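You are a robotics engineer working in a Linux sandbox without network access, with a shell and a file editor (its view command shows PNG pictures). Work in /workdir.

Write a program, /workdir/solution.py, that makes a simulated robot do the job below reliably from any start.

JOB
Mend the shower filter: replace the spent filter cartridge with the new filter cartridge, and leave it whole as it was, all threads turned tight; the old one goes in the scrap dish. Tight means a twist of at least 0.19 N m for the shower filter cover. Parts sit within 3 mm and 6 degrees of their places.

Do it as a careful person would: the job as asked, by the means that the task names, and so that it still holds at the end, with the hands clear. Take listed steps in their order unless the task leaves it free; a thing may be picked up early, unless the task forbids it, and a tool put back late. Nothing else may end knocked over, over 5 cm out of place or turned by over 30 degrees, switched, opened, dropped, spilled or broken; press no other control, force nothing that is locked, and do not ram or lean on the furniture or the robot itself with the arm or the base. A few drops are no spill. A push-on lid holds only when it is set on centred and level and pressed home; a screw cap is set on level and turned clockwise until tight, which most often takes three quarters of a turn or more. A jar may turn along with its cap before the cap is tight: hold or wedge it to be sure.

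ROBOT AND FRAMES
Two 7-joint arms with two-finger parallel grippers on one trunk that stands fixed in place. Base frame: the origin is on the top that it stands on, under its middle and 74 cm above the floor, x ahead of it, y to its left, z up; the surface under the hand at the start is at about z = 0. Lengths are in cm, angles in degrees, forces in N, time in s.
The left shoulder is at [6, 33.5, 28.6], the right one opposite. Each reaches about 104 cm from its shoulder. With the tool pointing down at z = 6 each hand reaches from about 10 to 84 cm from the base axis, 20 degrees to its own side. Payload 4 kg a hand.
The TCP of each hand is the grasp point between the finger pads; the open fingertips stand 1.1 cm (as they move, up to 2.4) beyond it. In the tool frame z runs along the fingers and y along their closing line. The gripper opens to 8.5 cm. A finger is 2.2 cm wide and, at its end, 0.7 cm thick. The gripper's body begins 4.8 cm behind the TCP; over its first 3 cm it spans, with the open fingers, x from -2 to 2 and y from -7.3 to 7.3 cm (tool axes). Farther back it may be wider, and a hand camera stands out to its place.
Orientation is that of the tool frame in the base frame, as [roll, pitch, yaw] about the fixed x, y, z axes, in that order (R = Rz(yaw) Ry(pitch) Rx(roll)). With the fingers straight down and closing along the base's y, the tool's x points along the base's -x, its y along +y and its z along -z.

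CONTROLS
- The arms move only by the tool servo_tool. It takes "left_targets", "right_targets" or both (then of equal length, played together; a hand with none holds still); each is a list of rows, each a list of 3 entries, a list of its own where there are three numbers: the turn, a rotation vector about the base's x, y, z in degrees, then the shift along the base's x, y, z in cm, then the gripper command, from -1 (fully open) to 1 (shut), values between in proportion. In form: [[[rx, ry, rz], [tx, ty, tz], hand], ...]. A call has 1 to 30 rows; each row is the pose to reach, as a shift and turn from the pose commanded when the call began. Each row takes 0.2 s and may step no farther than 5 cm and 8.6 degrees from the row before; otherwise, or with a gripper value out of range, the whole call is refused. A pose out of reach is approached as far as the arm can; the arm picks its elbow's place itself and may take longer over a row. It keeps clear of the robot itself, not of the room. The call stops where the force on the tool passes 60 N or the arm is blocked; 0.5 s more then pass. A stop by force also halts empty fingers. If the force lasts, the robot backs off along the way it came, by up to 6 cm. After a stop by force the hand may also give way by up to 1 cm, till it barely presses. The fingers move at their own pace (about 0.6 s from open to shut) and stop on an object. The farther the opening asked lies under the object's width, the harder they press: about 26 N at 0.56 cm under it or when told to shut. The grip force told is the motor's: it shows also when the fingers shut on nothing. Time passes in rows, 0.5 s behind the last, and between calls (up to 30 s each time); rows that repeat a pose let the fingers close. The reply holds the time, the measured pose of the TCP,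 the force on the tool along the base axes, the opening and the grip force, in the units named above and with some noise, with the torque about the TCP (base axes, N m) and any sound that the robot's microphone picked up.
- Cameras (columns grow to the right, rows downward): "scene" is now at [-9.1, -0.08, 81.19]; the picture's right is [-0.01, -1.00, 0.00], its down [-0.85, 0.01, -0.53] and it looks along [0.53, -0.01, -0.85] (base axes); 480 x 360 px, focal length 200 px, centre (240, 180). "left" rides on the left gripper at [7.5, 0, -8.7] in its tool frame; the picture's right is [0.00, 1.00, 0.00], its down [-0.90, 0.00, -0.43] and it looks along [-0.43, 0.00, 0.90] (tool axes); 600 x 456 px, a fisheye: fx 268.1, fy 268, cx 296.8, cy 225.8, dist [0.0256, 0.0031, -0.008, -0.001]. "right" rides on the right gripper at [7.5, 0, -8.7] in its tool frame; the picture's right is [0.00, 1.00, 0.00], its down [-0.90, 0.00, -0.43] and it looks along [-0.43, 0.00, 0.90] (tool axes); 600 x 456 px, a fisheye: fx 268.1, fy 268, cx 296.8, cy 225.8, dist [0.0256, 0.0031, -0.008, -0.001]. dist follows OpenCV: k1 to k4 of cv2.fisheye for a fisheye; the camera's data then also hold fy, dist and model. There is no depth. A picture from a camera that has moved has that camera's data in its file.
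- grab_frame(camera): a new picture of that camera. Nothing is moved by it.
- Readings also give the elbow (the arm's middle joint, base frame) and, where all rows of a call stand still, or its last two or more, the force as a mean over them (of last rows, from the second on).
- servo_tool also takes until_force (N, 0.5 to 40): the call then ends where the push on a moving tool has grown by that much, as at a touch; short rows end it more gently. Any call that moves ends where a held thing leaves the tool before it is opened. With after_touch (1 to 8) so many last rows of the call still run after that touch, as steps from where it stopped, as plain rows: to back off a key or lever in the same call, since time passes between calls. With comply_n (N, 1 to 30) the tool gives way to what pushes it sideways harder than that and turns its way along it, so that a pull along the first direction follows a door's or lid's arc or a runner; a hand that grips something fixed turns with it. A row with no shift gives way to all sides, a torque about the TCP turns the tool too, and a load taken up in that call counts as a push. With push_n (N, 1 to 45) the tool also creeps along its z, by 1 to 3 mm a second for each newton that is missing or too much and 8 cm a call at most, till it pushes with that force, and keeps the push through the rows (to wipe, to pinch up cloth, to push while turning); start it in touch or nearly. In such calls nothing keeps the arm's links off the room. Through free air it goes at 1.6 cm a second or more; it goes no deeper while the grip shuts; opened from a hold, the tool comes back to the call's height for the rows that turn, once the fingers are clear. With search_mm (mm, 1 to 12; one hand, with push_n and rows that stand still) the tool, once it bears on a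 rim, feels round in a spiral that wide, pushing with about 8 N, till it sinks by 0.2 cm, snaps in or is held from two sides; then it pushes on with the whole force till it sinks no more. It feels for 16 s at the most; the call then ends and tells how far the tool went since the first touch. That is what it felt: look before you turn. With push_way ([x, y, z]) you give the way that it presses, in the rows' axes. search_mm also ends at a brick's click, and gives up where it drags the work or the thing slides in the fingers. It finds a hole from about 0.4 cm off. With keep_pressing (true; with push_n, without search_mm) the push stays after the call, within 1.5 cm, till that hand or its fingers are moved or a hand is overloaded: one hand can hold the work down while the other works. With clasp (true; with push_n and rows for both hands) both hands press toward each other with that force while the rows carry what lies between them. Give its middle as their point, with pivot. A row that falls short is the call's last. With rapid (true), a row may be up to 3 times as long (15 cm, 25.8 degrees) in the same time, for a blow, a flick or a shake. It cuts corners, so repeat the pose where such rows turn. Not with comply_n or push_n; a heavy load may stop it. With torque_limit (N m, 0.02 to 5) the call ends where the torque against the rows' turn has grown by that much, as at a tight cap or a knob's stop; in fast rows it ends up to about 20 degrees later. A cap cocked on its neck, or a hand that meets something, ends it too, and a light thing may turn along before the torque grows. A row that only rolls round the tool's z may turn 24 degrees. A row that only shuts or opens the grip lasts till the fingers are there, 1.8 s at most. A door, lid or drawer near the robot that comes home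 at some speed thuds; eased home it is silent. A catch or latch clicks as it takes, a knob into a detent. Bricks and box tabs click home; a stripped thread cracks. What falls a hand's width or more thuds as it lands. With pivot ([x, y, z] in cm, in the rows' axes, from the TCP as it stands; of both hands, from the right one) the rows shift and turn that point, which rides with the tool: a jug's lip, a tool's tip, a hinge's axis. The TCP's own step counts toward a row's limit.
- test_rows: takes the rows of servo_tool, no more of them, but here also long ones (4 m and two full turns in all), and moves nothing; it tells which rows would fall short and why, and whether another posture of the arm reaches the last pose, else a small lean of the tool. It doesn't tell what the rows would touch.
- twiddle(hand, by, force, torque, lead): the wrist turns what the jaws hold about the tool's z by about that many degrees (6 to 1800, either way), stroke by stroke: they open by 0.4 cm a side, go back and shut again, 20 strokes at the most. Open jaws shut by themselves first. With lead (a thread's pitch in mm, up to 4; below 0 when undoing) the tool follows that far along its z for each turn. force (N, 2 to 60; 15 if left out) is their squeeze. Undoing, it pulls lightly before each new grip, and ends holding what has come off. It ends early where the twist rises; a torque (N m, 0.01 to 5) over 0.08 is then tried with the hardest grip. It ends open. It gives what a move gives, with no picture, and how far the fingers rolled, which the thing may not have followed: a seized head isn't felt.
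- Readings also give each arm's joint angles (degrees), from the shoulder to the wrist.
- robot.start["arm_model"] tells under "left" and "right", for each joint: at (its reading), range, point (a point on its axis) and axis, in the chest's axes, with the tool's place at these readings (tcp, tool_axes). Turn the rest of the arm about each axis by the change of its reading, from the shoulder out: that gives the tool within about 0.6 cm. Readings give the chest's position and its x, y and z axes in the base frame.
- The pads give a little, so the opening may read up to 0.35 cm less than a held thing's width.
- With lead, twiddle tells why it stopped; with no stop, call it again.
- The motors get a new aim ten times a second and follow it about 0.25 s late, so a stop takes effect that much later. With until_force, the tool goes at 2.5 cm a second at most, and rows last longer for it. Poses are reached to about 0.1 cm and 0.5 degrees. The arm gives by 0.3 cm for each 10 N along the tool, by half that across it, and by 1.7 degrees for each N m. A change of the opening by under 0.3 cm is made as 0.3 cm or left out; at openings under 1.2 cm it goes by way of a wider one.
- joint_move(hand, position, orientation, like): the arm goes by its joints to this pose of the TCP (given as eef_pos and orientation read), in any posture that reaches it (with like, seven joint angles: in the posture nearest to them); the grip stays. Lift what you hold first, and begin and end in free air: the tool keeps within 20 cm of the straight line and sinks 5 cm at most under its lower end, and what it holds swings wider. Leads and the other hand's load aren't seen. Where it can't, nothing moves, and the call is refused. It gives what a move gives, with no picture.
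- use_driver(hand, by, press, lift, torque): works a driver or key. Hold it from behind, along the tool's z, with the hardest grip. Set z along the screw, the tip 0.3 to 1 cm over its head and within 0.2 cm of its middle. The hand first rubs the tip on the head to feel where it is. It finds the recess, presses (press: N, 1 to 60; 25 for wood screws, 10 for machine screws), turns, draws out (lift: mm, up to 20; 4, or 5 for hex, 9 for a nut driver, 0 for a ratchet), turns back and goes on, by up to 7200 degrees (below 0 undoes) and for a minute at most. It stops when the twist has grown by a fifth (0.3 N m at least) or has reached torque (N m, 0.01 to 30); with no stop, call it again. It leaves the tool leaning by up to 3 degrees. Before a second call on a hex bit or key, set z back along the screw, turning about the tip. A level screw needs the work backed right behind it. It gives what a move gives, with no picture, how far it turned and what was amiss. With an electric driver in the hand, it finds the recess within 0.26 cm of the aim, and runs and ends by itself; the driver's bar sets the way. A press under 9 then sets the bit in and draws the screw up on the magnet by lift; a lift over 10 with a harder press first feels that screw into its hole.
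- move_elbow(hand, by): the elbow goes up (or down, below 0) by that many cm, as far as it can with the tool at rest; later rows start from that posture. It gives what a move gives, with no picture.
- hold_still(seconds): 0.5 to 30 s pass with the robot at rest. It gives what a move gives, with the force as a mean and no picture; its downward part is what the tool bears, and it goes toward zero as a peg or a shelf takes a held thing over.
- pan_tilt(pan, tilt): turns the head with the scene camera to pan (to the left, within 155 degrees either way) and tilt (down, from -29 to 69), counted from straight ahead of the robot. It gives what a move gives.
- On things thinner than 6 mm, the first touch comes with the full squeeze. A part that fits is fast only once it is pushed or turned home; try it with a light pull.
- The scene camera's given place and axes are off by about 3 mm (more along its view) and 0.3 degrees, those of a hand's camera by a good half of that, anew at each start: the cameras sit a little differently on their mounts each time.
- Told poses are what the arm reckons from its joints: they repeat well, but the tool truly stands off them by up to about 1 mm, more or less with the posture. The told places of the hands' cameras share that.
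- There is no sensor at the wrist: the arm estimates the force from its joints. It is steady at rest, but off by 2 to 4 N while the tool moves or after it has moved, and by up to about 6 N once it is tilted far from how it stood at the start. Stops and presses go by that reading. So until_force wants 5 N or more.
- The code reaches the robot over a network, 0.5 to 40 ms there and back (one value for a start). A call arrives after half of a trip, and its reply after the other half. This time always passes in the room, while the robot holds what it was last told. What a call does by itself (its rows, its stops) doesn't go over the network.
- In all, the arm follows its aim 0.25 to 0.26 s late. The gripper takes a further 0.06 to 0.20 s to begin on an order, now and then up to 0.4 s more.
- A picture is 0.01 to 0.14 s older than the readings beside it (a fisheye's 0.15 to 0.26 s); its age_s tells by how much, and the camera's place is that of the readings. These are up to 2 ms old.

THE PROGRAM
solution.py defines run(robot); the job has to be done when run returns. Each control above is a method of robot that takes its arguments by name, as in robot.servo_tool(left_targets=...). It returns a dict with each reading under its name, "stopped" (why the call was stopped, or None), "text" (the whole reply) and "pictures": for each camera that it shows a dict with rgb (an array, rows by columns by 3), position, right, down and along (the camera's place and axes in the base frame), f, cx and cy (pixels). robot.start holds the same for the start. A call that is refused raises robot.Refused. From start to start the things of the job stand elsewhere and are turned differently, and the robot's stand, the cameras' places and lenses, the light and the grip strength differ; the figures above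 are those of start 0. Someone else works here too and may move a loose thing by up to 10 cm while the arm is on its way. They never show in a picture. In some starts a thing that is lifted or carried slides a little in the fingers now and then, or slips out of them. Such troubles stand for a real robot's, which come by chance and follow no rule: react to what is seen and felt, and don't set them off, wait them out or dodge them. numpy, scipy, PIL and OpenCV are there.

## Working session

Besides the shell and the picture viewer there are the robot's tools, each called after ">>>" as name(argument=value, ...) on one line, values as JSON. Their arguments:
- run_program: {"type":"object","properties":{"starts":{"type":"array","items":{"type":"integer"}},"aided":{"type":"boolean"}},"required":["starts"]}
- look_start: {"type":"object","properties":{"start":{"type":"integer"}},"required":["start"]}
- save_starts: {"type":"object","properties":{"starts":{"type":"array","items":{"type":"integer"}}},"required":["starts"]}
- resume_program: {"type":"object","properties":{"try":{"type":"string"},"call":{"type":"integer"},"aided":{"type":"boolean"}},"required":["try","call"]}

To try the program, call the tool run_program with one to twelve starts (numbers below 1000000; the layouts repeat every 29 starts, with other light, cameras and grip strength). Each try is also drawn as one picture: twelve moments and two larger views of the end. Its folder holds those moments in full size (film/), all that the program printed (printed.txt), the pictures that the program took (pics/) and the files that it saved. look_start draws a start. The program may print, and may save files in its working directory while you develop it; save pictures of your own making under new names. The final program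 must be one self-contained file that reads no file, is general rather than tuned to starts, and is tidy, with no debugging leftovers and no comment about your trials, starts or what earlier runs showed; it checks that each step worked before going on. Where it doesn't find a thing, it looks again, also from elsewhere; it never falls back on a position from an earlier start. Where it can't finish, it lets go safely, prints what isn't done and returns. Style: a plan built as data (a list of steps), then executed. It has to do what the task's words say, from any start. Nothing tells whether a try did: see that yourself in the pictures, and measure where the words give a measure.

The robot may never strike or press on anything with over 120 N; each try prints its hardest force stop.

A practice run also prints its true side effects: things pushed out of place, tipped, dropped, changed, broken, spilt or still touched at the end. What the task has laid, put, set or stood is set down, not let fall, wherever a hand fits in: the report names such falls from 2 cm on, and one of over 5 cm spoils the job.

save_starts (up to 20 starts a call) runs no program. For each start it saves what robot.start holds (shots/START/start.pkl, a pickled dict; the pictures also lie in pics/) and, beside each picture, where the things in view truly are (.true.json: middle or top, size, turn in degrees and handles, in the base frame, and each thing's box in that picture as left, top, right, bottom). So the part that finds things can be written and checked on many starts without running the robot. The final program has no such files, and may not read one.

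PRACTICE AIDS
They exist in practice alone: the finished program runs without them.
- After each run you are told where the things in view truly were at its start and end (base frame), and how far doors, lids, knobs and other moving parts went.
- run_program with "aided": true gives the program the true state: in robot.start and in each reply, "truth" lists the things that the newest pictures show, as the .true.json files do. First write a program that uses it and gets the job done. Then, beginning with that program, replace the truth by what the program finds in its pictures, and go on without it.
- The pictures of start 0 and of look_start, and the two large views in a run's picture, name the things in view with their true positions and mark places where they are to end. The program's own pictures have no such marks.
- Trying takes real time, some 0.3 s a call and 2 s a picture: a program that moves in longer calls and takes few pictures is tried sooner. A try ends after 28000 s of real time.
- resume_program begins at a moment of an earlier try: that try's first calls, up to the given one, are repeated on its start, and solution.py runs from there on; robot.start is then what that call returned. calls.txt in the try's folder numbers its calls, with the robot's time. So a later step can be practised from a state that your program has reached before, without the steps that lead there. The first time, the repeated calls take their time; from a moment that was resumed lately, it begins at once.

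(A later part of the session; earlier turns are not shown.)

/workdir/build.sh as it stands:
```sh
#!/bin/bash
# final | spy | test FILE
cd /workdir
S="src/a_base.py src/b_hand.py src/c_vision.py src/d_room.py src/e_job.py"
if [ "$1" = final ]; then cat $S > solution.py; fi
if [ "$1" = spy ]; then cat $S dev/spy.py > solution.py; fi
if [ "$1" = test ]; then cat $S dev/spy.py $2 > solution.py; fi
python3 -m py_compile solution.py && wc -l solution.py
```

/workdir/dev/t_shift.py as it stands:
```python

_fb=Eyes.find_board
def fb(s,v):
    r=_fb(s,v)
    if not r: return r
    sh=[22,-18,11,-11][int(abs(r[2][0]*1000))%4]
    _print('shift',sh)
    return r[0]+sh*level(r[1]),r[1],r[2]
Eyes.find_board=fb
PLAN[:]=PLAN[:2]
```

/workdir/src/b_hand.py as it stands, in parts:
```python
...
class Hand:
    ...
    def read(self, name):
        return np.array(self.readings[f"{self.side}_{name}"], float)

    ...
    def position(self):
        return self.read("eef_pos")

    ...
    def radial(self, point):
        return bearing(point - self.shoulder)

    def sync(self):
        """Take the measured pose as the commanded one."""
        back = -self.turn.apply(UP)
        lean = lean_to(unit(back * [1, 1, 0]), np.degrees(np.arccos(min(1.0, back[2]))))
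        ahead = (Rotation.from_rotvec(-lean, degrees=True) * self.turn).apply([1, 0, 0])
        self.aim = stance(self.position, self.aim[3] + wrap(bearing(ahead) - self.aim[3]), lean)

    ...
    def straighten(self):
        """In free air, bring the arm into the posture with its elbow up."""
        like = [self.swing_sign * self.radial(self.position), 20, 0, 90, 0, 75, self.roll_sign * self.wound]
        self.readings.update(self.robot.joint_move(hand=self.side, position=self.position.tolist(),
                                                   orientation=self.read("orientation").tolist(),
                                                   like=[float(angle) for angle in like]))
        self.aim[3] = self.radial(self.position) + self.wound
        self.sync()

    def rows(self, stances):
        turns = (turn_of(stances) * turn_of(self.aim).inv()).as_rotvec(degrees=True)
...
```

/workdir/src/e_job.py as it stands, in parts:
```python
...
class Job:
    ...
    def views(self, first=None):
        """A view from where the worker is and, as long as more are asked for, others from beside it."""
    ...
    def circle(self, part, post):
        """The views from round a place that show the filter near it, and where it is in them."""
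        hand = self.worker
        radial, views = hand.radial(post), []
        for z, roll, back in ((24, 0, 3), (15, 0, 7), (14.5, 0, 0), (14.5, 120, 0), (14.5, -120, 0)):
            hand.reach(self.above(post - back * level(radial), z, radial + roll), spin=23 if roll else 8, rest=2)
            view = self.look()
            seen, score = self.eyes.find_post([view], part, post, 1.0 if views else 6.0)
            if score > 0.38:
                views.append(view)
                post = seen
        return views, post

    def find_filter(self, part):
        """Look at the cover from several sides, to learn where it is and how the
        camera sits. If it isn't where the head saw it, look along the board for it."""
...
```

>>> run_program(starts=[2031,2,5,6,14,22,9,10], aided=true)

```text
start 2031: the program ran to its end; ended at 66 s after 38 calls; force stops 0; side effects: none; picture: runs/063_start2031/film.png
truly, at the start (base frame, cm): new filter cartridge middle [40.6, 1.3, 2.9], turned -144.0 degrees; shower filter cover middle [55.8, -13.5, 6.8], turned 135.0 degrees; scrap top [25.7, 15.8, 1.3], turned 135.0 degrees; shower filter leaflet middle [33.6, -27.0, 13.3], turned 127.0 degrees; scrap dish middle [25.7, 15.8, 2.2], turned 135.0 degrees; shower filter work board middle [41.4, -2.5, 0.9], turned 135.0 degrees; shower filter base middle [55.8, -13.5, 4.8], turned 135.0 degrees
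truly, at the end (base frame, cm): new filter cartridge middle [40.6, 1.3, 2.9], turned -144.0 degrees; shower filter cover middle [55.8, -13.5, 6.8], turned 135.0 degrees; scrap top [25.7, 15.8, 1.3], turned 135.0 degrees; shower filter work board middle [41.4, -2.5, 0.9], turned 135.0 degrees; shower filter leaflet middle [33.6, -27.0, 13.3], turned 127.0 degrees; shower filter base middle [55.8, -13.5, 4.8], turned 135.0 degrees; scrap dish middle [25.7, 15.8, 2.2], turned 135.0 degrees
shift 22
The filter has its new cartridge and is tight; the spent one is in the dish.

start 2: the program ran to its end; ended at 36 s after 39 calls; force stops 0; side effects: none; picture: runs/063_start2/film.png
truly, at the start (base frame, cm): new filter cartridge middle [42.5, -2.0, 2.4], turned -175.0 degrees; shower filter cover middle [25.4, -9.8, 6.8], turned 45.0 degrees; scrap top [54.7, 20.3, 1.3], turned 45.0 degrees; shower filter leaflet middle [24.8, 25.8, 13.3], turned 52.0 degrees; scrap dish middle [54.7, 20.3, 2.2], turned 45.0 degrees; shower filter work board middle [36.4, 4.6, 0.9], turned 45.0 degrees; shower filter base middle [25.4, -9.8, 4.8], turned 45.0 degrees
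truly, at the end (base frame, cm): new filter cartridge middle [42.5, -2.0, 2.4], turned -175.0 degrees; shower filter cover middle [25.4, -9.8, 6.8], turned 45.0 degrees; scrap top [54.7, 20.3, 1.3], turned 45.0 degrees; shower filter base middle [25.4, -9.8, 4.8], turned 45.0 degrees; shower filter work board middle [36.4, 4.6, 0.9], turned 45.0 degrees
shift -18
find the filter and the dish: the left hand did not get where it was sent
find the filter and the dish: it found no way there; nothing moved
find the filter and the dish: it found no way there; nothing moved
find the filter and the dish: it found no way there; nothing moved
find the filter and the dish: it found no way there; nothing moved
find the filter and the dish: it found no way there; nothing moved
find the filter and the dish: it found no way there; nothing moved
Not done: find the filter and the dish; find the new cartridge
take the hands away: it found no way there; nothing moved
take the hands away: it found no way there; nothing moved
take the hands away: it found no way there; nothing moved
take the hands away: it found no way there; nothing moved
take the hands away: it found no way there; nothing moved
take the hands away: it found no way there; nothing moved
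take the hands away: it found no way there; nothing moved

start 5: the program ran to its end; ended at 63 s after 39 calls; force stops 0; side effects: none; picture: runs/063_start5/film.png
truly, at the start (base frame, cm): new filter cartridge middle [35.2, -3.1, 2.9], turned 161.0 degrees; shower filter cover middle [39.9, -19.0, 6.8], turned 90.0 degrees; scrap top [39.3, 23.0, 1.3], turned 90.0 degrees; scrap dish middle [39.3, 23.0, 2.2], turned 90.0 degrees; shower filter work board middle [37.5, -1.0, 0.9], turned 90.0 degrees; shower filter leaflet middle [16.0, 3.9, 13.3], turned 91.0 degrees; shower filter base middle [39.9, -19.0, 4.8], turned 90.0 degrees
truly, at the end (base frame, cm): new filter cartridge middle [35.2, -3.1, 2.9], turned 161.0 degrees; shower filter cover middle [39.9, -19.0, 6.8], turned 90.0 degrees; scrap top [39.3, 23.0, 1.3], turned 90.0 degrees; shower filter leaflet middle [16.0, 3.9, 13.3], turned 91.0 degrees; shower filter work board middle [37.5, -1.0, 0.9], turned 90.0 degrees; shower filter base middle [39.9, -19.0, 4.8], turned 90.0 degrees; scrap dish middle [39.3, 23.0, 2.2], turned 90.0 degrees
shift -18
The filter has its new cartridge and is tight; the spent one is in the dish.

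start 6: the program ran to its end; ended at 67 s after 38 calls; force stops 0; side effects: none; picture: runs/063_start6/film.png
truly, at the start (base frame, cm): new filter cartridge middle [21.1, 0.8, 2.9], turned -18.0 degrees; shower filter cover middle [20.1, 19.0, 6.8], turned -90.0 degrees; scrap top [20.7, -23.0, 1.3], turned -90.0 degrees; shower filter leaflet middle [48.2, -5.9, 13.3], turned -90.0 degrees; shower filter work board middle [22.5, 1.0, 0.9], turned -90.0 degrees; shower filter base middle [20.1, 19.0, 4.8], turned -90.0 degrees; scrap dish middle [20.7, -23.0, 2.2], turned -90.0 degrees
truly, at the end (base frame, cm): new filter cartridge middle [21.1, 0.8, 2.9], turned -18.0 degrees; shower filter cover middle [20.1, 19.0, 6.8], turned -90.0 degrees; scrap top [20.7, -23.0, 1.3], turned -90.0 degrees; shower filter work board middle [22.5, 1.0, 0.9], turned -90.0 degrees; shower filter base middle [20.1, 19.0, 4.8], turned -90.0 degrees; scrap dish middle [20.7, -23.0, 2.2], turned -90.0 degrees; shower filter leaflet middle [48.2, -5.9, 13.3], turned -90.0 degrees
shift 11
The filter has its new cartridge and is tight; the spent one is in the dish.

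start 14: the program ran to its end; ended at 67 s after 38 calls; force stops 0; side effects: none; picture: runs/063_start14/film.png
truly, at the start (base frame, cm): new filter cartridge middle [39.7, -7.8, 2.9], turned 154.0 degrees; shower filter cover middle [31.0, -9.9, 6.8], turned 0.0 degrees; scrap top [73.0, -9.3, 1.3], turned 0.0 degrees; shower filter leaflet middle [60.8, 12.7, 13.3], turned 3.0 degrees; shower filter work board middle [49.0, -7.5, 0.9], turned 0.0 degrees; scrap dish middle [73.0, -9.3, 2.2], turned 0.0 degrees; shower filter base middle [31.0, -9.9, 4.8], turned 0.0 degrees
truly, at the end (base frame, cm): new filter cartridge middle [39.7, -7.8, 2.9], turned 154.0 degrees; shower filter cover middle [31.0, -9.9, 6.8], turned 0.0 degrees; scrap top [73.0, -9.3, 1.3], turned 0.0 degrees; shower filter base middle [31.0, -9.9, 4.8], turned 0.0 degrees; shower filter work board middle [49.0, -7.5, 0.9], turned 0.0 degrees; shower filter leaflet middle [60.8, 12.7, 13.3], turned 3.0 degrees; scrap dish middle [73.0, -9.3, 2.2], turned 0.0 degrees
shift -11
The filter has its new cartridge and is tight; the spent one is in the dish.

start 22: the program ran to its end; ended at 70 s after 39 calls; force stops 0; side effects: none; picture: runs/063_start22/film.png
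truly, at the start (base frame, cm): new filter cartridge middle [36.9, -18.9, 2.9], turned 124.0 degrees; shower filter cover middle [26.0, -14.9, 6.8], turned 0.0 degrees; scrap top [68.0, -14.3, 1.3], turned 0.0 degrees; shower filter leaflet middle [37.7, 9.0, 13.3], turned -4.0 degrees; shower filter work board middle [44.0, -12.5, 0.9], turned 0.0 degrees; scrap dish middle [68.0, -14.3, 2.2], turned 0.0 degrees; shower filter base middle [26.0, -14.9, 4.8], turned 0.0 degrees
truly, at the end (base frame, cm): new filter cartridge middle [36.9, -18.9, 2.9], turned 124.0 degrees; shower filter cover middle [26.0, -14.9, 6.8], turned 0.0 degrees; scrap top [68.0, -14.3, 1.3], turned 0.0 degrees; shower filter base middle [26.0, -14.9, 4.8], turned 0.0 degrees; shower filter work board middle [44.0, -12.5, 0.9], turned 0.0 degrees; shower filter leaflet middle [37.7, 9.0, 13.3], turned -4.0 degrees; scrap dish middle [68.0, -14.3, 2.2], turned 0.0 degrees
shift -18
The filter has its new cartridge and is tight; the spent one is in the dish.

start 9: the program ran to its end; ended at 63 s after 37 calls; force stops 0; side effects: none; picture: runs/063_start9/film.png
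truly, at the start (base frame, cm): new filter cartridge middle [38.3, 13.4, 2.4], turned 45.0 degrees; shower filter cover middle [55.8, -13.5, 6.8], turned 135.0 degrees; scrap top [25.7, 15.8, 1.3], turned 135.0 degrees; shower filter base middle [55.8, -13.5, 4.8], turned 135.0 degrees; shower filter leaflet middle [25.3, -21.4, 13.3], turned 136.0 degrees; shower filter work board middle [41.4, -2.5, 0.9], turned 135.0 degrees; scrap dish middle [25.7, 15.8, 2.2], turned 135.0 degrees
truly, at the end (base frame, cm): new filter cartridge middle [38.3, 13.4, 2.4], turned 45.0 degrees; shower filter cover middle [55.8, -13.5, 6.8], turned 135.0 degrees; scrap top [25.7, 15.8, 1.3], turned 135.0 degrees; scrap dish middle [25.7, 15.8, 2.2], turned 135.0 degrees; shower filter work board middle [41.4, -2.5, 0.9], turned 135.0 degrees; shower filter base middle [55.8, -13.5, 4.8], turned 135.0 degrees
shift 22
The filter has its new cartridge and is tight; the spent one is in the dish.

start 10: the program ran to its end; ended at 61 s after 37 calls; force stops 0; side effects: none; picture: runs/063_start10/film.png
truly, at the start (base frame, cm): new filter cartridge middle [28.1, 1.9, 2.9], turned 37.0 degrees; shower filter cover middle [25.1, 24.0, 6.8], turned -90.0 degrees; scrap top [25.7, -18.0, 1.3], turned -90.0 degrees; shower filter leaflet middle [50.5, 1.5, 13.3], turned -103.0 degrees; shower filter work board middle [27.5, 6.0, 0.9], turned -90.0 degrees; scrap dish middle [25.7, -18.0, 2.2], turned -90.0 degrees; shower filter base middle [25.1, 24.0, 4.8], turned -90.0 degrees
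truly, at the end (base frame, cm): new filter cartridge middle [28.1, 1.9, 2.9], turned 37.0 degrees; shower filter cover middle [25.1, 24.0, 6.8], turned -90.0 degrees; scrap top [25.7, -18.0, 1.3], turned -90.0 degrees; shower filter work board middle [27.5, 6.0, 0.9], turned -90.0 degrees; scrap dish middle [25.7, -18.0, 2.2], turned -90.0 degrees; shower filter base middle [25.1, 24.0, 4.8], turned -90.0 degrees; shower filter leaflet middle [50.5, 1.5, 13.3], turned -103.0 degrees
shift -11
The filter has its new cartridge and is tight; the spent one is in the dish.
```

```bash
cd /workdir && cat runs/063_start2/trace.txt; cat runs/063_start2/calls.txt | cut -c1-260 | tail -32; grep -h calibrate runs/063_*/trace.txt
```

```text
== find the filter and the dish 0.0
    10.1 #-1 straighten<stand_by right J [-65.   5. -20.  88.   2.  87. 134.] p [ 29.95 -58.03  38.05] aim [ 29.95 -58.03  38.05  89.8    0.1   -0.  ]
    10.1 #0 find_dish<find_board [53.41 19.31] 0.65 
    10.1 #0 find_board<fb (array([35.31,  3.47,  0.  ]), np.float64(45.03596835028534), array([53.41, 19.31,  0.  ])) 
    17.3 #0 straighten<find_filter left J [-54.   5.  -9.  88.   1.  87.   0.] p [29.98 58.02 37.97] aim [29.98 58.02 37.97 45.5  -0.07  0.07]
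    23.9 #1 find_post<circle cover [ 12.25 -25.78] 0.16 err [-13.15 -15.98  -4.8 ] tilt 0
    25.8 #2 find_post<circle cover [  8.07 -29.74] 0.15 err [-17.33 -19.94  -4.8 ] tilt 0
    26.9 #2 go<reach left ok False p [ 11.38 -19.47  14.74] F [ 0.  -0.1  0.1] J [ -73.  -45. -134.   82.  -33.   67.   27.]  []
!! 26.9 find the filter and the dish: the left hand did not get where it was sent
    27.6 #2 go<move left ok False p [ 11.37 -19.47  16.84] F [ 1.1 -1.2  1.7] J [ -73.  -43. -133.   81.  -32.   70.   26.]  []
!! 27.6 find the filter and the dish: it found no way there; nothing moved
    28.4 #2 go<move left ok False p [ 11.36 -19.47  16.83] F [ 1.1 -1.2  1.7] J [ -73.  -43. -133.   81.  -32.   70.   26.]  []
!! 28.4 find the filter and the dish: it found no way there; nothing moved
    29.1 #2 go<move left ok False p [ 11.36 -19.46  16.82] F [ 1.1 -1.2  1.7] J [ -73.  -43. -133.   81.  -32.   70.   26.]  []
!! 29.1 find the filter and the dish: it found no way there; nothing moved
    29.8 #2 go<move left ok False p [ 11.36 -19.47  16.83] F [ 1.2 -1.2  1.6] J [ -73.  -43. -133.   81.  -32.   70.   26.]  []
!! 29.8 find the filter and the dish: it found no way there; nothing moved
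    30.5 #2 go<move left ok False p [ 11.36 -19.47  16.83] F [ 1.1 -1.2  1.7] J [ -73.  -43. -133.   81.  -32.   70.   26.]  []
!! 30.5 find the filter and the dish: it found no way there; nothing moved
    31.2 #2 go<move left ok False p [ 11.36 -19.47  16.83] F [ 1.1 -1.2  1.7] J [ -73.  -43. -133.   81.  -32.   70.   26.]  []
!! 31.2 find the filter and the dish: it found no way there; nothing moved
!! 31.2 Not done: find the filter and the dish; find the new cartridge
== take the hands away 31.2
    31.9 #2 go<move left ok False p [ 11.36 -19.47  16.82] F [ 1.2 -1.2  1.7] J [ -73.  -43. -133.   81.  -32.   70.   26.]  []
!! 31.9 take the hands away: it found no way there; nothing moved
    32.7 #2 go<move left ok False p [ 11.36 -19.47  16.83] F [ 1.1 -1.2  1.6] J [ -73.  -43. -133.   81.  -32.   70.   26.]  []
!! 32.7 take the hands away: it found no way there; nothing moved
    33.4 #2 go<move left ok False p [ 11.36 -19.47  16.83] F [ 1.2 -1.2  1.6] J [ -73.  -43. -133.   81.  -32.   70.   26.]  []
!! 33.4 take the hands away: it found no way there; nothing moved
    34.1 #2 go<move left ok False p [ 11.36 -19.47  16.83] F [ 1.1 -1.2  1.7] J [ -73.  -43. -133.   81.  -32.   70.   26.]  []
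!! 34.1 take the hands away: it found no way there; nothing moved
    34.8 #2 go<move left ok False p [ 11.36 -19.47  16.83] F [ 1.1 -1.2  1.7] J [ -73.  -43. -133.   81.  -32.   70.   26.]  []
!! 34.8 take the hands away: it found no way there; nothing moved
    35.5 #2 go<move left ok False p [ 11.36 -19.47  16.83] F [ 1.2 -1.2  1.7] J [ -73.  -43. -133.   81.  -32.   70.   26.]  []
!! 35.5 take the hands away: it found no way there; nothing moved
    36.3 #2 go<move left ok False p [ 11.36 -19.47  16.83] F [ 1.1 -1.2  1.6] J [ -73.  -43. -133.   81.  -32.   70.   26.]  []
!! 36.3 take the hands away: it found no way there; nothing moved
1 3.4 s servo_tool
2 6.8 s servo_tool
3 10.1 s joint_move
4 11.4 s pan_tilt
5 11.4 s grab_frame
6 15.0 s servo_tool
7 17.3 s joint_move
8 22.2 s servo_tool
9 23.9 s servo_tool
10 23.9 s grab_frame
11 25.8 s servo_tool
12 25.8 s grab_frame
13 26.9 s servo_tool
14 27.6 s servo_tool
15 28.4 s servo_tool
16 29.1 s servo_tool
17 29.8 s servo_tool
18 30.5 s servo_tool
19 31.2 s servo_tool
20 31.9 s servo_tool
21 32.7 s servo_tool
22 33.4 s servo_tool
23 34.1 s servo_tool
24 34.8 s servo_tool
25 35.5 s servo_tool
26 36.3 s servo_tool
    52.2 #11 calibrate<find_filter [25.24 23.99  0.  ] mount [-0.11  0.09  0.25  0.07  0.01  0.06] err [ 0.14 -0.01 -4.8 ] tilt 0
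    57.0 #11 calibrate<find_filter [31.06 -9.84  0.  ] mount [-0.07  0.28  0.22  0.06  0.02  0.06] err [ 0.06  0.06 -4.8 ] tilt 0
    54.0 #11 calibrate<find_filter [ 55.82 -13.47   0.  ] mount [ 0.06  0.2  -0.23  0.07  0.    0.02] err [ 0.02  0.03 -4.8 ] tilt 0
    52.9 #11 calibrate<find_filter [ 25.88 -14.89   0.  ] mount [-0.11  0.08 -0.17  0.06 -0.02 -0.02] err [-0.12  0.01 -4.8 ] tilt 0
    45.9 #11 calibrate<find_filter [ 39.96 -18.9    0.  ] mount [-0.07  0.14  0.17  0.09 -0.03  0.05] err [ 0.06  0.1  -4.8 ] tilt 0
    58.1 #11 calibrate<find_filter [20.06 19.04  0.  ] mount [-0.16 -0.06  0.05  0.01 -0.04  0.09] err [-0.04  0.04 -4.8 ] tilt 0
    53.4 #11 calibrate<find_filter [ 55.77 -13.59   0.  ] mount [ 0.09  0.06  0.13  0.11 -0.08  0.02] err [-0.03 -0.09 -4.8 ] tilt 0
```

View /workdir/runs/063_start2/film.png

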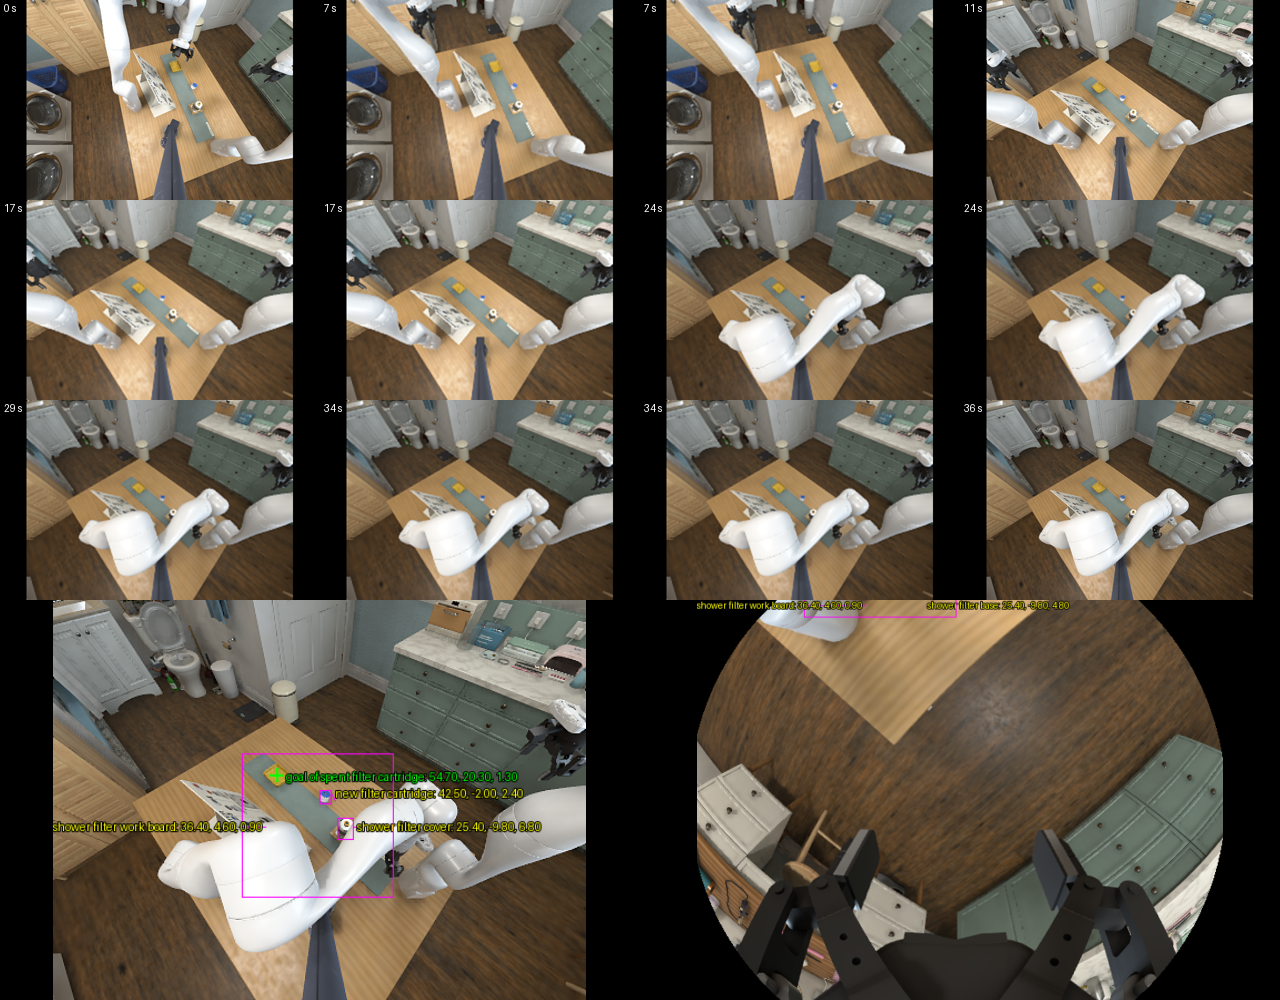

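```bash
cd /workdir && for f in runs/063_*/trace.txt; do echo $f; grep -E "find_post<(circle|<genexpr>)" $f | awk '{printf "%s ", $0 ~ /circle/ ? "c" : "g"; for(i=1;i<=NF;i++) if($i=="err"){printf "%s  ", $(i-1)}} END{print ""}'; done; echo; for f in $(ls runs/0[2-5]*/trace.txt 2>/dev/null); do grep -m1 "find_post<find_filter" $f | sed -E 's/.*\] (-?[0-9.]+) .*/\1/;s/.*\] (-?[0-9.]+) *$/\1/' ; done | sort -n | head -20 | tr '\n' ' '; echo; for f in $(ls runs/0[2-5]*/trace.txt 2>/dev/null); do grep -m1 "find_post<find_filter" $f; done | wc -l; grep -m1 "find_post<find_filter" $(ls runs/04*/trace.txt | head -3)
```

```text
runs/063_start10/trace.txt
c 0.17  c 0.18  c 0.18  c 0.06  c 0.13  g -0.13  g 0.15  g 0.14  g 0.14  g 0.67  g 0.12  g 0.13  c 0.71  c 0.76  c 0.60  c 0.54  c 0.67  
runs/063_start14/trace.txt
c 0.15  c 0.09  c 0.06  c 0.06  c 0.15  g 0.04  g 0.16  g 0.15  g 0.09  g 0.73  g 0.25  g 0.19  c 0.80  c 0.77  c 0.65  c 0.69  c 0.70  
runs/063_start2/trace.txt
c 0.16  c 0.15  
runs/063_start2031/trace.txt
c 0.15  c 0.12  c 0.16  c 0.13  c 0.16  g 0.57  g 0.57  g 0.18  g -0.01  g 0.12  g 0.12  g 0.20  c 0.67  c 0.64  c 0.64  c 0.67  c 0.57  
runs/063_start22/trace.txt
c 0.18  c 0.15  c 0.15  c 0.15  c 0.13  g 0.15  g 0.00  g -0.06  g 0.11  g 0.29  g 0.66  g 0.24  c 0.72  c 0.65  c 0.70  c 0.71  c 0.56  
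runs/063_start5/trace.txt
c 0.10  c 0.15  c 0.15  c 0.14  c 0.14  g 0.17  g -0.13  g -0.02  g 0.11  g 0.22  g 0.63  g 0.15  c 0.77  c 0.76  c 0.65  c 0.66  c 0.59  
runs/063_start6/trace.txt
c 0.14  c 0.01  c 0.12  c 0.22  c 0.19  g 0.10  g 0.16  g 0.72  g 0.04  g 0.04  g 0.18  g 0.17  c 0.77  c 0.79  c 0.63  c 0.56  c 0.71  
runs/063_start9/trace.txt
c 0.04  c 0.05  c 0.13  c 0.10  c 0.09  g 0.60  g 0.60  g 0.22  g 0.04  g 0.23  g 0.15  g 0.21  c 0.77  c 0.78  c 0.57  c 0.67  c 0.66  

0.61 0.63 0.63 0.64 0.64 0.65 0.65 0.67 0.67 0.68 0.68 0.69 0.69 0.69 0.69 0.69 0.69 0.69 0.70 0.70 
123
runs/040_start59/trace.txt:    24.9 #1 find_post<find_filter cover [ 55.63 -13.67] 0.73 err [-0.17 -0.17 -4.8 ] tilt 0
runs/040_start61/trace.txt:    26.3 #1 find_post<find_filter cover [32.41 -9.8 ] 0.67 err [-0.09 -0.   -4.8 ] tilt 0
runs/040_start63/trace.txt:    26.7 #1 find_post<find_filter cover [ 39.72 -18.81] 0.73 err [-0.18  0.19 -4.8 ] tilt 0
```

```bash
cd /workdir && python3 - <<'E'
p='src/e_job.py'; s=open(p).read()
old='''                views.append(view)
                post = seen
        return views, post
'''
new='''                views.append(view)
                post = seen
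            elif not views:
                break
        return views, post
'''
assert old in s; s=s.replace(old,new); open(p,'w').write(s)
p='src/b_hand.py'; s=open(p).read()
old=s[s.index('        """In free air, bring the arm into the posture'):s.index('        self.aim[3] = self.radial(self.position) + self.wound\n        self.sync()\n\n    def rows')]
new='''        """In free air, bring the arm into the posture with its elbow up, if there is a way."""
        like = [self.swing_sign * self.radial(self.position), 20, 0, 90, 0, 75, self.roll_sign * self.wound]
        with suppress(self.robot.Refused):
            self.readings.update(self.robot.joint_move(hand=self.side, position=self.position.tolist(),
                                                       orientation=self.read("orientation").tolist(),
                                                       like=[float(angle) for angle in like]))
'''
s=s.replace(old,new); open(p,'w').write(s)
E
./build.sh final && diff dev/final_054.py solution.py; ./build.sh test dev/t_shift.py
```

```text
1688 solution.py
18c18
< NEST_ON_BOARD = (-18.0, -2.4)
---
> NEST_ON_BOARD, DISH_ALONG_BOARD = (-18.0, -2.4), 24.0
223c223
<         """In free air, bring the arm into the posture with its elbow up."""
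---
>         """In free air, bring the arm into the posture with its elbow up, if there is a way."""
225,227c225,228
<         self.readings.update(self.robot.joint_move(hand=self.side, position=self.position.tolist(),
<                                                    orientation=self.read("orientation").tolist(),
<                                                    like=[float(angle) for angle in like]))
---
>         with suppress(self.robot.Refused):
>             self.readings.update(self.robot.joint_move(hand=self.side, position=self.position.tolist(),
>                                                        orientation=self.read("orientation").tolist(),
>                                                        like=[float(angle) for angle in like]))
559c560,561
<         """The board's middle and its direction from the filter to the dish."""
---
>         """The board's middle, its direction from the filter to the dish, and the dish's
>         middle. Glare may hide the board's ends, so the dish tells where they are."""
566,568c568,570
<         (x, y, direction), best = climb(score, peaks(score, places, 4, 8), (2, 2, 2))
<         middle = np.array([x, y, 0])
<         dish, clearness = self.find_dish(view, middle, 40.0)
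---
>         place, best = climb(score, peaks(score, places, 4, 8), (2, 2, 2))
>         middle, directions = at_height(place, 0), place[2] + np.array([0, 180])
>         dish, clearness = self.find_dish(view, middle, 50.0)
571c573,575
<         return middle, direction + 180 * ((dish - middle) @ level(direction) < 0), dish
---
>         middles = middle + (level(directions) @ (dish - middle) - DISH_ALONG_BOARD)[:, None] * level(directions)
>         choice = np.argmax(score(np.c_[middles[:, :2], directions]))
>         return middles[choice], directions[choice], dish
1006a1011,1025
>     def circle(self, part, post):
>         """The views from round a place that show the filter near it, and where it is in them."""
>         hand = self.worker
>         radial, views = hand.radial(post), []
>         for z, roll, back in ((24, 0, 3), (15, 0, 7), (14.5, 0, 0), (14.5, 120, 0), (14.5, -120, 0)):
>             hand.reach(self.above(post - back * level(radial), z, radial + roll), spin=23 if roll else 8, rest=2)
>             view = self.look()
>             seen, score = self.eyes.find_post([view], part, post, 1.0 if views else 6.0)
>             if score > 0.38:
>                 views.append(view)
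>                 post = seen
>             elif not views:
>                 break
>         return views, post
> 
1008c1027,1028
<         """Look at the cover from several sides, to learn where it is and how the camera sits."""
---
>         """Look at the cover from several sides, to learn where it is and how the
>         camera sits. If it isn't where the head saw it, look along the board for it."""
1014,1021c1034,1039
<         radial, views = hand.radial(bench.post), []
<         for z, roll, back in ((24, 0, 3), (15, 0, 7), (14.5, 0, 0), (14.5, 120, 0), (14.5, -120, 0)):
<             hand.reach(self.above(bench.post - back * level(radial), z, radial + roll), spin=23 if roll else 8, rest=2)
<             view = self.look()
<             post, score = self.eyes.find_post([view], part, bench.post, 1.0 if views else 6.0)
<             if score > 0.38:
<                 views.append(view)
<                 bench.post = post
---
>         views, post = self.circle(part, bench.post)
>         if len(views) < 3:
>             far = self.look_at(bench.post, 26.0, bench.direction)
>             places, scores = zip(*(self.eyes.find_post([far], part, bench.post + shift * bench.along, 6.0)
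>                                    for shift in range(-30, 31, 10)))
>             views, post = self.circle(part, places[np.argmax(scores)])
1024c1042
<         bench.post = self.eyes.calibrate(views, bench.post)
---
>         bench.post = self.eyes.calibrate(views, post)
1772 solution.py
```

>>> run_program(starts=[2,13,3005,25], aided=true)

```text
start 2: the program ran to its end; ended at 64 s after 34 calls; force stops 0; side effects: none; picture: runs/064_start2/film.png
truly, at the start (base frame, cm): new filter cartridge middle [42.5, -2.0, 2.4], turned -175.0 degrees; shower filter cover middle [25.4, -9.8, 6.8], turned 45.0 degrees; scrap top [54.7, 20.3, 1.3], turned 45.0 degrees; shower filter leaflet middle [24.8, 25.8, 13.3], turned 52.0 degrees; scrap dish middle [54.7, 20.3, 2.2], turned 45.0 degrees; shower filter work board middle [36.4, 4.6, 0.9], turned 45.0 degrees; shower filter base middle [25.4, -9.8, 4.8], turned 45.0 degrees
truly, at the end (base frame, cm): new filter cartridge middle [42.5, -2.0, 2.4], turned -175.0 degrees; shower filter cover middle [25.4, -9.8, 6.8], turned 45.0 degrees; scrap top [54.7, 20.3, 1.3], turned 45.0 degrees; shower filter work board middle [36.4, 4.6, 0.9], turned 45.0 degrees; shower filter leaflet middle [24.8, 25.8, 13.3], turned 52.0 degrees; shower filter base middle [25.4, -9.8, 4.8], turned 45.0 degrees
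shift -18
The filter has its new cartridge and is tight; the spent one is in the dish.

start 13: the program ran to its end; ended at 68 s after 34 calls; force stops 0; side effects: none; picture: runs/064_start13/film.png
truly, at the start (base frame, cm): new filter cartridge middle [33.2, 0.5, 2.9], turned -127.0 degrees; shower filter cover middle [25.4, -9.8, 6.8], turned 45.0 degrees; scrap top [54.7, 20.3, 1.3], turned 45.0 degrees; shower filter leaflet middle [28.9, 25.8, 13.3], turned 48.0 degrees; scrap dish middle [54.7, 20.3, 2.2], turned 45.0 degrees; shower filter work board middle [36.4, 4.6, 0.9], turned 45.0 degrees; shower filter base middle [25.4, -9.8, 4.8], turned 45.0 degrees
truly, at the end (base frame, cm): new filter cartridge middle [33.2, 0.5, 2.9], turned -127.0 degrees; shower filter cover middle [25.4, -9.8, 6.8], turned 45.0 degrees; scrap top [54.7, 20.3, 1.3], turned 45.0 degrees; shower filter leaflet middle [28.9, 25.8, 13.3], turned 48.0 degrees; shower filter work board middle [36.4, 4.6, 0.9], turned 45.0 degrees; shower filter base middle [25.4, -9.8, 4.8], turned 45.0 degrees
shift -11
The filter has its new cartridge and is tight; the spent one is in the dish.

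start 3005: the program ran to its end; ended at 48 s after 29 calls; force stops 0; side effects: none; picture: runs/064_start3005/film.png
truly, at the start (base frame, cm): new filter cartridge middle [46.9, -9.8, 2.9], turned 146.0 degrees; shower filter cover middle [55.8, -13.5, 6.8], turned 135.0 degrees; scrap top [25.7, 15.8, 1.3], turned 135.0 degrees; shower filter leaflet middle [27.0, -18.9, 13.3], turned 144.0 degrees; shower filter base middle [55.8, -13.5, 4.8], turned 135.0 degrees; shower filter work board middle [41.4, -2.5, 0.9], turned 135.0 degrees; scrap dish middle [25.7, 15.8, 2.2], turned 135.0 degrees
truly, at the end (base frame, cm): new filter cartridge middle [46.9, -9.8, 2.9], turned 146.0 degrees; shower filter cover middle [55.8, -13.5, 6.8], turned 135.0 degrees; scrap top [25.7, 15.8, 1.3], turned 135.0 degrees; shower filter leaflet middle [27.0, -18.9, 13.3], turned 144.0 degrees; shower filter base middle [55.8, -13.5, 4.8], turned 135.0 degrees; shower filter work board middle [41.4, -2.5, 0.9], turned 135.0 degrees; scrap dish middle [25.7, 15.8, 2.2], turned 135.0 degrees
shift -11
The filter has its new cartridge and is tight; the spent one is in the dish.

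start 25: the program ran to its end; ended at 49 s after 29 calls; force stops 0; side effects: none; picture: runs/064_start25/film.png
truly, at the start (base frame, cm): new filter cartridge middle [42.7, -11.0, 2.9], turned 2.0 degrees; shower filter cover middle [26.0, -14.9, 6.8], turned 0.0 degrees; scrap top [68.0, -14.3, 1.3], turned 0.0 degrees; shower filter leaflet middle [45.6, 10.3, 13.3], turned -10.0 degrees; shower filter work board middle [44.0, -12.5, 0.9], turned 0.0 degrees; shower filter base middle [26.0, -14.9, 4.8], turned 0.0 degrees; scrap dish middle [68.0, -14.3, 2.2], turned 0.0 degrees
truly, at the end (base frame, cm): new filter cartridge middle [42.7, -11.0, 2.9], turned 2.0 degrees; shower filter cover middle [26.0, -14.9, 6.8], turned 0.0 degrees; scrap top [68.0, -14.3, 1.3], turned 0.0 degrees; shower filter leaflet middle [45.6, 10.3, 13.3], turned -10.0 degrees; shower filter work board middle [44.0, -12.5, 0.9], turned 0.0 degrees; shower filter base middle [26.0, -14.9, 4.8], turned 0.0 degrees; scrap dish middle [68.0, -14.3, 2.2], turned 0.0 degrees
shift 22
The filter has its new cartridge and is tight; the spent one is in the dish.
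```

```bash
cd /workdir && ./build.sh final && cp solution.py dev/final_065.py && python3 -m pyflakes solution.py 2>&1 | head; grep -nE "open\(|pickle|truth|import " solution.py; awk 'length>125' solution.py | wc -l
```

```text
1688 solution.py
python3.13: No module named pyflakes
7:from contextlib import suppress
8:from dataclasses import dataclass
10:import cv2
11:import numpy as np
12:from scipy.optimize import least_squares
13:from scipy.spatial.transform import Rotation
0
```

>>> run_program(starts=[2031,4002,4004,4007,4008,4011,4016,4018,4022,4025,4028,4030])

```text
start 2031: the program ran to its end; ended at 608 s after 412 calls; force stops 0; side effects: none; picture: runs/065_start2031/film.png
truly, at the start (base frame, cm): new filter cartridge middle [40.6, 1.3, 2.9], turned -144.0 degrees; shower filter cover middle [55.8, -13.5, 6.8], turned 135.0 degrees; scrap top [25.7, 15.8, 1.3], turned 135.0 degrees; shower filter leaflet middle [33.6, -27.0, 13.3], turned 127.0 degrees; scrap dish middle [25.7, 15.8, 2.2], turned 135.0 degrees; shower filter work board middle [41.4, -2.5, 0.9], turned 135.0 degrees; shower filter base middle [55.8, -13.5, 4.8], turned 135.0 degrees
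truly, at the end (base frame, cm): new filter cartridge middle [56.0, -13.5, 4.7], turned -144.0 degrees; shower filter cover middle [55.9, -13.5, 6.8], turned 163.0 degrees; spent filter cartridge middle [25.5, 16.6, 3.3], turned 175.0 degrees; scrap top [25.8, 15.7, 1.3], turned 135.0 degrees; scrap dish middle [25.8, 15.7, 2.2], turned 135.0 degrees; shower filter work board middle [41.5, -2.5, 0.9], turned 135.0 degrees
The filter has its new cartridge and is tight; the spent one is in the dish.

start 4002: the program ran to its end; ended at 581 s after 376 calls; force stops 0; side effects: none; picture: runs/065_start4002/film.png
truly, at the start (base frame, cm): new filter cartridge middle [31.3, 3.8, 2.9], turned -104.0 degrees; shower filter cover middle [55.8, -13.5, 6.8], turned 135.0 degrees; scrap top [25.7, 15.8, 1.3], turned 135.0 degrees; shower filter leaflet middle [29.7, -22.7, 13.3], turned 125.0 degrees; shower filter base middle [55.8, -13.5, 4.8], turned 135.0 degrees; scrap dish middle [25.7, 15.8, 2.2], turned 135.0 degrees; shower filter work board middle [41.4, -2.5, 0.9], turned 135.0 degrees
truly, at the end (base frame, cm): new filter cartridge middle [55.9, -13.5, 4.7], turned -105.0 degrees; shower filter cover middle [55.8, -13.5, 6.8], turned -165.0 degrees; spent filter cartridge middle [25.8, 15.3, 3.3], turned 175.0 degrees; scrap top [25.7, 15.8, 1.3], turned 135.0 degrees; scrap dish middle [25.7, 15.8, 2.2], turned 135.0 degrees; shower filter work board middle [41.4, -2.5, 0.9], turned 135.0 degrees; shower filter leaflet middle [29.7, -22.7, 13.3], turned 125.0 degrees
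The filter has its new cartridge and is tight; the spent one is in the dish.

start 4004: the program ran to its end; ended at 582 s after 381 calls; force stops 0; side effects: none; picture: runs/065_start4004/film.png
truly, at the start (base frame, cm): new filter cartridge middle [42.5, -2.0, 2.4], turned -175.0 degrees; shower filter cover middle [25.4, -9.8, 6.8], turned 45.0 degrees; scrap top [54.7, 20.3, 1.3], turned 45.0 degrees; shower filter work board middle [36.4, 4.6, 0.9], turned 45.0 degrees; scrap dish middle [54.7, 20.3, 2.2], turned 45.0 degrees; shower filter leaflet middle [24.8, 25.8, 13.3], turned 52.0 degrees; shower filter base middle [25.4, -9.8, 4.8], turned 45.0 degrees
truly, at the end (base frame, cm): shower filter cover middle [25.4, -9.7, 6.8], turned 104.0 degrees; spent filter cartridge middle [54.8, 19.9, 3.3], turned 35.0 degrees; scrap top [54.7, 20.4, 1.3], turned 45.0 degrees; scrap dish middle [54.7, 20.4, 2.2], turned 45.0 degrees; shower filter leaflet middle [24.8, 25.8, 13.3], turned 52.0 degrees; shower filter work board middle [36.4, 4.8, 0.9], turned 45.0 degrees
The filter has its new cartridge and is tight; the spent one is in the dish.

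start 4007: the program ran to its end; ended at 590 s after 395 calls; force stops 0; side effects: none; picture: runs/065_start4007/film.png
truly, at the start (base frame, cm): new filter cartridge middle [35.2, -3.1, 2.9], turned 161.0 degrees; shower filter cover middle [39.9, -19.0, 6.8], turned 90.0 degrees; scrap top [39.3, 23.0, 1.3], turned 90.0 degrees; shower filter base middle [39.9, -19.0, 4.8], turned 90.0 degrees; shower filter work board middle [37.5, -1.0, 0.9], turned 90.0 degrees; shower filter leaflet middle [16.0, 3.9, 13.3], turned 91.0 degrees; scrap dish middle [39.3, 23.0, 2.2], turned 90.0 degrees
truly, at the end (base frame, cm): new filter cartridge middle [39.8, -19.0, 4.7], turned 161.0 degrees; shower filter cover middle [39.8, -19.1, 6.8], turned 120.0 degrees; spent filter cartridge middle [39.6, 22.7, 3.3], turned 154.0 degrees; scrap top [39.3, 23.0, 1.3], turned 90.0 degrees; scrap dish middle [39.3, 23.0, 2.2], turned 90.0 degrees; shower filter leaflet middle [16.0, 3.9, 13.3], turned 91.0 degrees; shower filter work board middle [37.4, -1.0, 0.9], turned 90.0 degrees
fit the new cartridge: the new cartridge is not as it was seen before
The filter has its new cartridge and is tight; the spent one is in the dish.

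start 4008: the program ran to its end; ended at 576 s after 377 calls; force stops 0; side effects: none; picture: runs/065_start4008/film.png
truly, at the start (base frame, cm): new filter cartridge middle [21.1, 0.8, 2.9], turned -18.0 degrees; shower filter cover middle [20.1, 19.0, 6.8], turned -90.0 degrees; scrap top [20.7, -23.0, 1.3], turned -90.0 degrees; shower filter leaflet middle [48.2, -5.9, 13.3], turned -90.0 degrees; shower filter work board middle [22.5, 1.0, 0.9], turned -90.0 degrees; shower filter base middle [20.1, 19.0, 4.8], turned -90.0 degrees; scrap dish middle [20.7, -23.0, 2.2], turned -90.0 degrees
truly, at the end (base frame, cm): new filter cartridge middle [20.1, 18.9, 4.7], turned -19.0 degrees; shower filter cover middle [20.1, 18.9, 6.8], turned -68.0 degrees; spent filter cartridge middle [20.2, -23.1, 3.3], turned 151.0 degrees; scrap top [20.6, -23.1, 1.3], turned -90.0 degrees; scrap dish middle [20.6, -23.1, 2.2], turned -90.0 degrees; shower filter leaflet middle [48.2, -5.9, 13.3], turned -90.0 degrees
The filter has its new cartridge and is tight; the spent one is in the dish.

start 4011: the program ran to its end; ended at 583 s after 382 calls; force stops 0; side effects: none; picture: runs/065_start4011/film.png
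truly, at the start (base frame, cm): new filter cartridge middle [38.3, 13.4, 2.4], turned 45.0 degrees; shower filter cover middle [55.8, -13.5, 6.8], turned 135.0 degrees; scrap top [25.7, 15.8, 1.3], turned 135.0 degrees; shower filter base middle [55.8, -13.5, 4.8], turned 135.0 degrees; shower filter leaflet middle [25.3, -21.4, 13.3], turned 136.0 degrees; shower filter work board middle [41.4, -2.5, 0.9], turned 135.0 degrees; scrap dish middle [25.7, 15.8, 2.2], turned 135.0 degrees
truly, at the end (base frame, cm): new filter cartridge middle [55.6, -13.8, 4.7], turned 44.0 degrees; shower filter cover middle [55.6, -13.8, 6.8], turned -166.0 degrees; spent filter cartridge middle [25.3, 16.5, 3.3], turned 174.0 degrees; scrap top [25.6, 15.7, 1.3], turned 135.0 degrees; scrap dish middle [25.6, 15.7, 2.2], turned 135.0 degrees; shower filter work board middle [41.2, -2.6, 0.9], turned 135.0 degrees; shower filter leaflet middle [25.3, -21.4, 13.3], turned 136.0 degrees
The filter has its new cartridge and is tight; the spent one is in the dish.

start 4016: the program ran to its end; ended at 610 s after 418 calls; force stops 0; side effects: none; picture: runs/065_start4016/film.png
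truly, at the start (base frame, cm): new filter cartridge middle [39.7, -7.8, 2.9], turned 154.0 degrees; shower filter cover middle [31.0, -9.9, 6.8], turned 0.0 degrees; scrap top [73.0, -9.3, 1.3], turned 0.0 degrees; shower filter leaflet middle [60.8, 12.7, 13.3], turned 3.0 degrees; shower filter work board middle [49.0, -7.5, 0.9], turned 0.0 degrees; shower filter base middle [31.0, -9.9, 4.8], turned 0.0 degrees; scrap dish middle [73.0, -9.3, 2.2], turned 0.0 degrees
truly, at the end (base frame, cm): shower filter cover middle [30.9, -9.9, 6.8], turned 32.0 degrees; spent filter cartridge middle [72.6, -9.9, 3.3], turned -129.0 degrees; scrap top [72.9, -9.3, 1.3], turned 0.0 degrees; scrap dish middle [72.9, -9.3, 2.2], turned 0.0 degrees; shower filter leaflet middle [60.8, 12.7, 13.3], turned 3.0 degrees; shower filter work board middle [48.9, -7.5, 0.9], turned 0.0 degrees; shower filter base middle [30.9, -9.9, 4.8], turned -1.0 degrees
pull the seal off and put it aside: the seal slipped out of the fingers
The filter has its new cartridge and is tight; the spent one is in the dish.

start 4018: the program ran to its end; ended at 585 s after 389 calls; force stops 0; side effects: none; picture: runs/065_start4018/film.png
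truly, at the start (base frame, cm): new filter cartridge middle [18.4, 11.9, 2.4], turned -33.0 degrees; shower filter cover middle [25.1, 24.0, 6.8], turned -90.0 degrees; scrap top [25.7, -18.0, 1.3], turned -90.0 degrees; shower filter leaflet middle [50.7, 7.7, 13.3], turned -88.0 degrees; shower filter work board middle [27.5, 6.0, 0.9], turned -90.0 degrees; shower filter base middle [25.1, 24.0, 4.8], turned -90.0 degrees; scrap dish middle [25.7, -18.0, 2.2], turned -90.0 degrees
truly, at the end (base frame, cm): new filter cartridge middle [25.0, 24.0, 4.7], turned -33.0 degrees; shower filter cover middle [25.0, 24.0, 6.8], turned -51.0 degrees; spent filter cartridge middle [25.3, -18.2, 3.3], turned -64.0 degrees; scrap top [25.6, -18.0, 1.3], turned -90.0 degrees; scrap dish middle [25.6, -18.0, 2.2], turned -90.0 degrees
The filter has its new cartridge and is tight; the spent one is in the dish.

start 4022: the program ran to its end; ended at 601 s after 388 calls; force stops 0; side effects: none; picture: runs/065_start4022/film.png
truly, at the start (base frame, cm): new filter cartridge middle [44.8, -15.6, 2.9], turned 157.0 degrees; shower filter cover middle [44.9, -24.0, 6.8], turned 90.0 degrees; scrap top [44.3, 18.0, 1.3], turned 90.0 degrees; shower filter work board middle [42.5, -6.0, 0.9], turned 90.0 degrees; scrap dish middle [44.3, 18.0, 2.2], turned 90.0 degrees; shower filter base middle [44.9, -24.0, 4.8], turned 90.0 degrees; shower filter leaflet middle [18.3, 2.6, 13.3], turned 92.0 degrees
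truly, at the end (base frame, cm): new filter cartridge middle [45.0, -24.1, 4.7], turned 156.0 degrees; shower filter cover middle [45.0, -24.1, 6.8], turned 112.0 degrees; spent filter cartridge middle [44.8, 17.6, 3.3], turned 131.0 degrees; scrap top [44.4, 17.9, 1.3], turned 90.0 degrees; scrap dish middle [44.4, 17.9, 2.2], turned 90.0 degrees; shower filter leaflet middle [18.3, 2.6, 13.3], turned 92.0 degrees; shower filter work board middle [42.6, -6.1, 0.9], turned 90.0 degrees
The filter has its new cartridge and is tight; the spent one is in the dish.

start 4025: the program ran to its end; ended at 578 s after 402 calls; force stops 0; side effects: none; picture: runs/065_start4025/film.png
truly, at the start (base frame, cm): new filter cartridge middle [37.0, -11.6, 2.9], turned 89.0 degrees; shower filter cover middle [26.0, -14.9, 6.8], turned 0.0 degrees; scrap top [68.0, -14.3, 1.3], turned 0.0 degrees; shower filter leaflet middle [33.9, 10.5, 13.3], turned 4.0 degrees; shower filter work board middle [44.0, -12.5, 0.9], turned 0.0 degrees; shower filter base middle [26.0, -14.9, 4.8], turned 0.0 degrees; scrap dish middle [68.0, -14.3, 2.2], turned 0.0 degrees
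truly, at the end (base frame, cm): shower filter cover middle [25.8, -15.0, 6.8], turned 49.0 degrees; spent filter cartridge middle [67.3, -14.9, 3.3], turned -118.0 degrees; scrap top [67.8, -14.4, 1.3], turned 0.0 degrees; scrap dish middle [67.8, -14.4, 2.2], turned 0.0 degrees; shower filter work board middle [43.8, -12.6, 0.9], turned 0.0 degrees; shower filter leaflet middle [33.9, 10.5, 13.3], turned 4.0 degrees; shower filter base middle [25.8, -15.0, 4.8], turned -1.0 degrees
The filter has its new cartridge and is tight; the spent one is in the dish.

start 4028: the program ran to its end; ended at 582 s after 390 calls; force stops 0; side effects: none; picture: runs/065_start4028/film.png
truly, at the start (base frame, cm): new filter cartridge middle [48.6, 1.7, 2.9], turned -55.0 degrees; shower filter cover middle [32.5, -9.8, 6.8], turned 45.0 degrees; scrap top [61.7, 20.3, 1.3], turned 45.0 degrees; shower filter work board middle [43.5, 4.6, 0.9], turned 45.0 degrees; shower filter leaflet middle [27.0, 23.6, 13.3], turned 56.0 degrees; scrap dish middle [61.7, 20.3, 2.2], turned 45.0 degrees; shower filter base middle [32.5, -9.8, 4.8], turned 45.0 degrees
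truly, at the end (base frame, cm): shower filter cover middle [32.4, -9.6, 6.8], turned -58.0 degrees; spent filter cartridge middle [61.3, 20.4, 3.3], turned 55.0 degrees; scrap top [61.7, 20.4, 1.3], turned 45.0 degrees; scrap dish middle [61.7, 20.4, 2.2], turned 45.0 degrees; shower filter leaflet middle [27.0, 23.6, 13.3], turned 56.0 degrees; shower filter work board middle [43.5, 4.8, 0.9], turned 45.0 degrees
unscrew the cover and put it aside: the cover slipped out of the fingers
The filter has its new cartridge and is tight; the spent one is in the dish.

start 4030: the program ran to its end; ended at 567 s after 385 calls; force stops 0; side effects: none; picture: runs/065_start4030/film.png
truly, at the start (base frame, cm): new filter cartridge middle [57.6, -12.9, 2.9], turned 111.0 degrees; shower filter cover middle [26.0, -14.9, 6.8], turned 0.0 degrees; scrap top [68.0, -14.3, 1.3], turned 0.0 degrees; shower filter leaflet middle [49.9, 7.8, 13.3], turned 5.0 degrees; shower filter base middle [26.0, -14.9, 4.8], turned 0.0 degrees; shower filter work board middle [44.0, -12.5, 0.9], turned 0.0 degrees; scrap dish middle [68.0, -14.3, 2.2], turned 0.0 degrees
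truly, at the end (base frame, cm): shower filter cover middle [26.2, -14.8, 6.8], turned 60.0 degrees; spent filter cartridge middle [68.0, -14.7, 3.3], turned -173.0 degrees; scrap top [68.2, -14.3, 1.3], turned 0.0 degrees; scrap dish middle [68.2, -14.3, 2.2], turned 0.0 degrees; shower filter leaflet middle [49.9, 7.8, 13.3], turned 5.0 degrees; shower filter work board middle [44.2, -12.4, 0.9], turned 0.0 degrees
The filter has its new cartridge and is tight; the spent one is in the dish.
```

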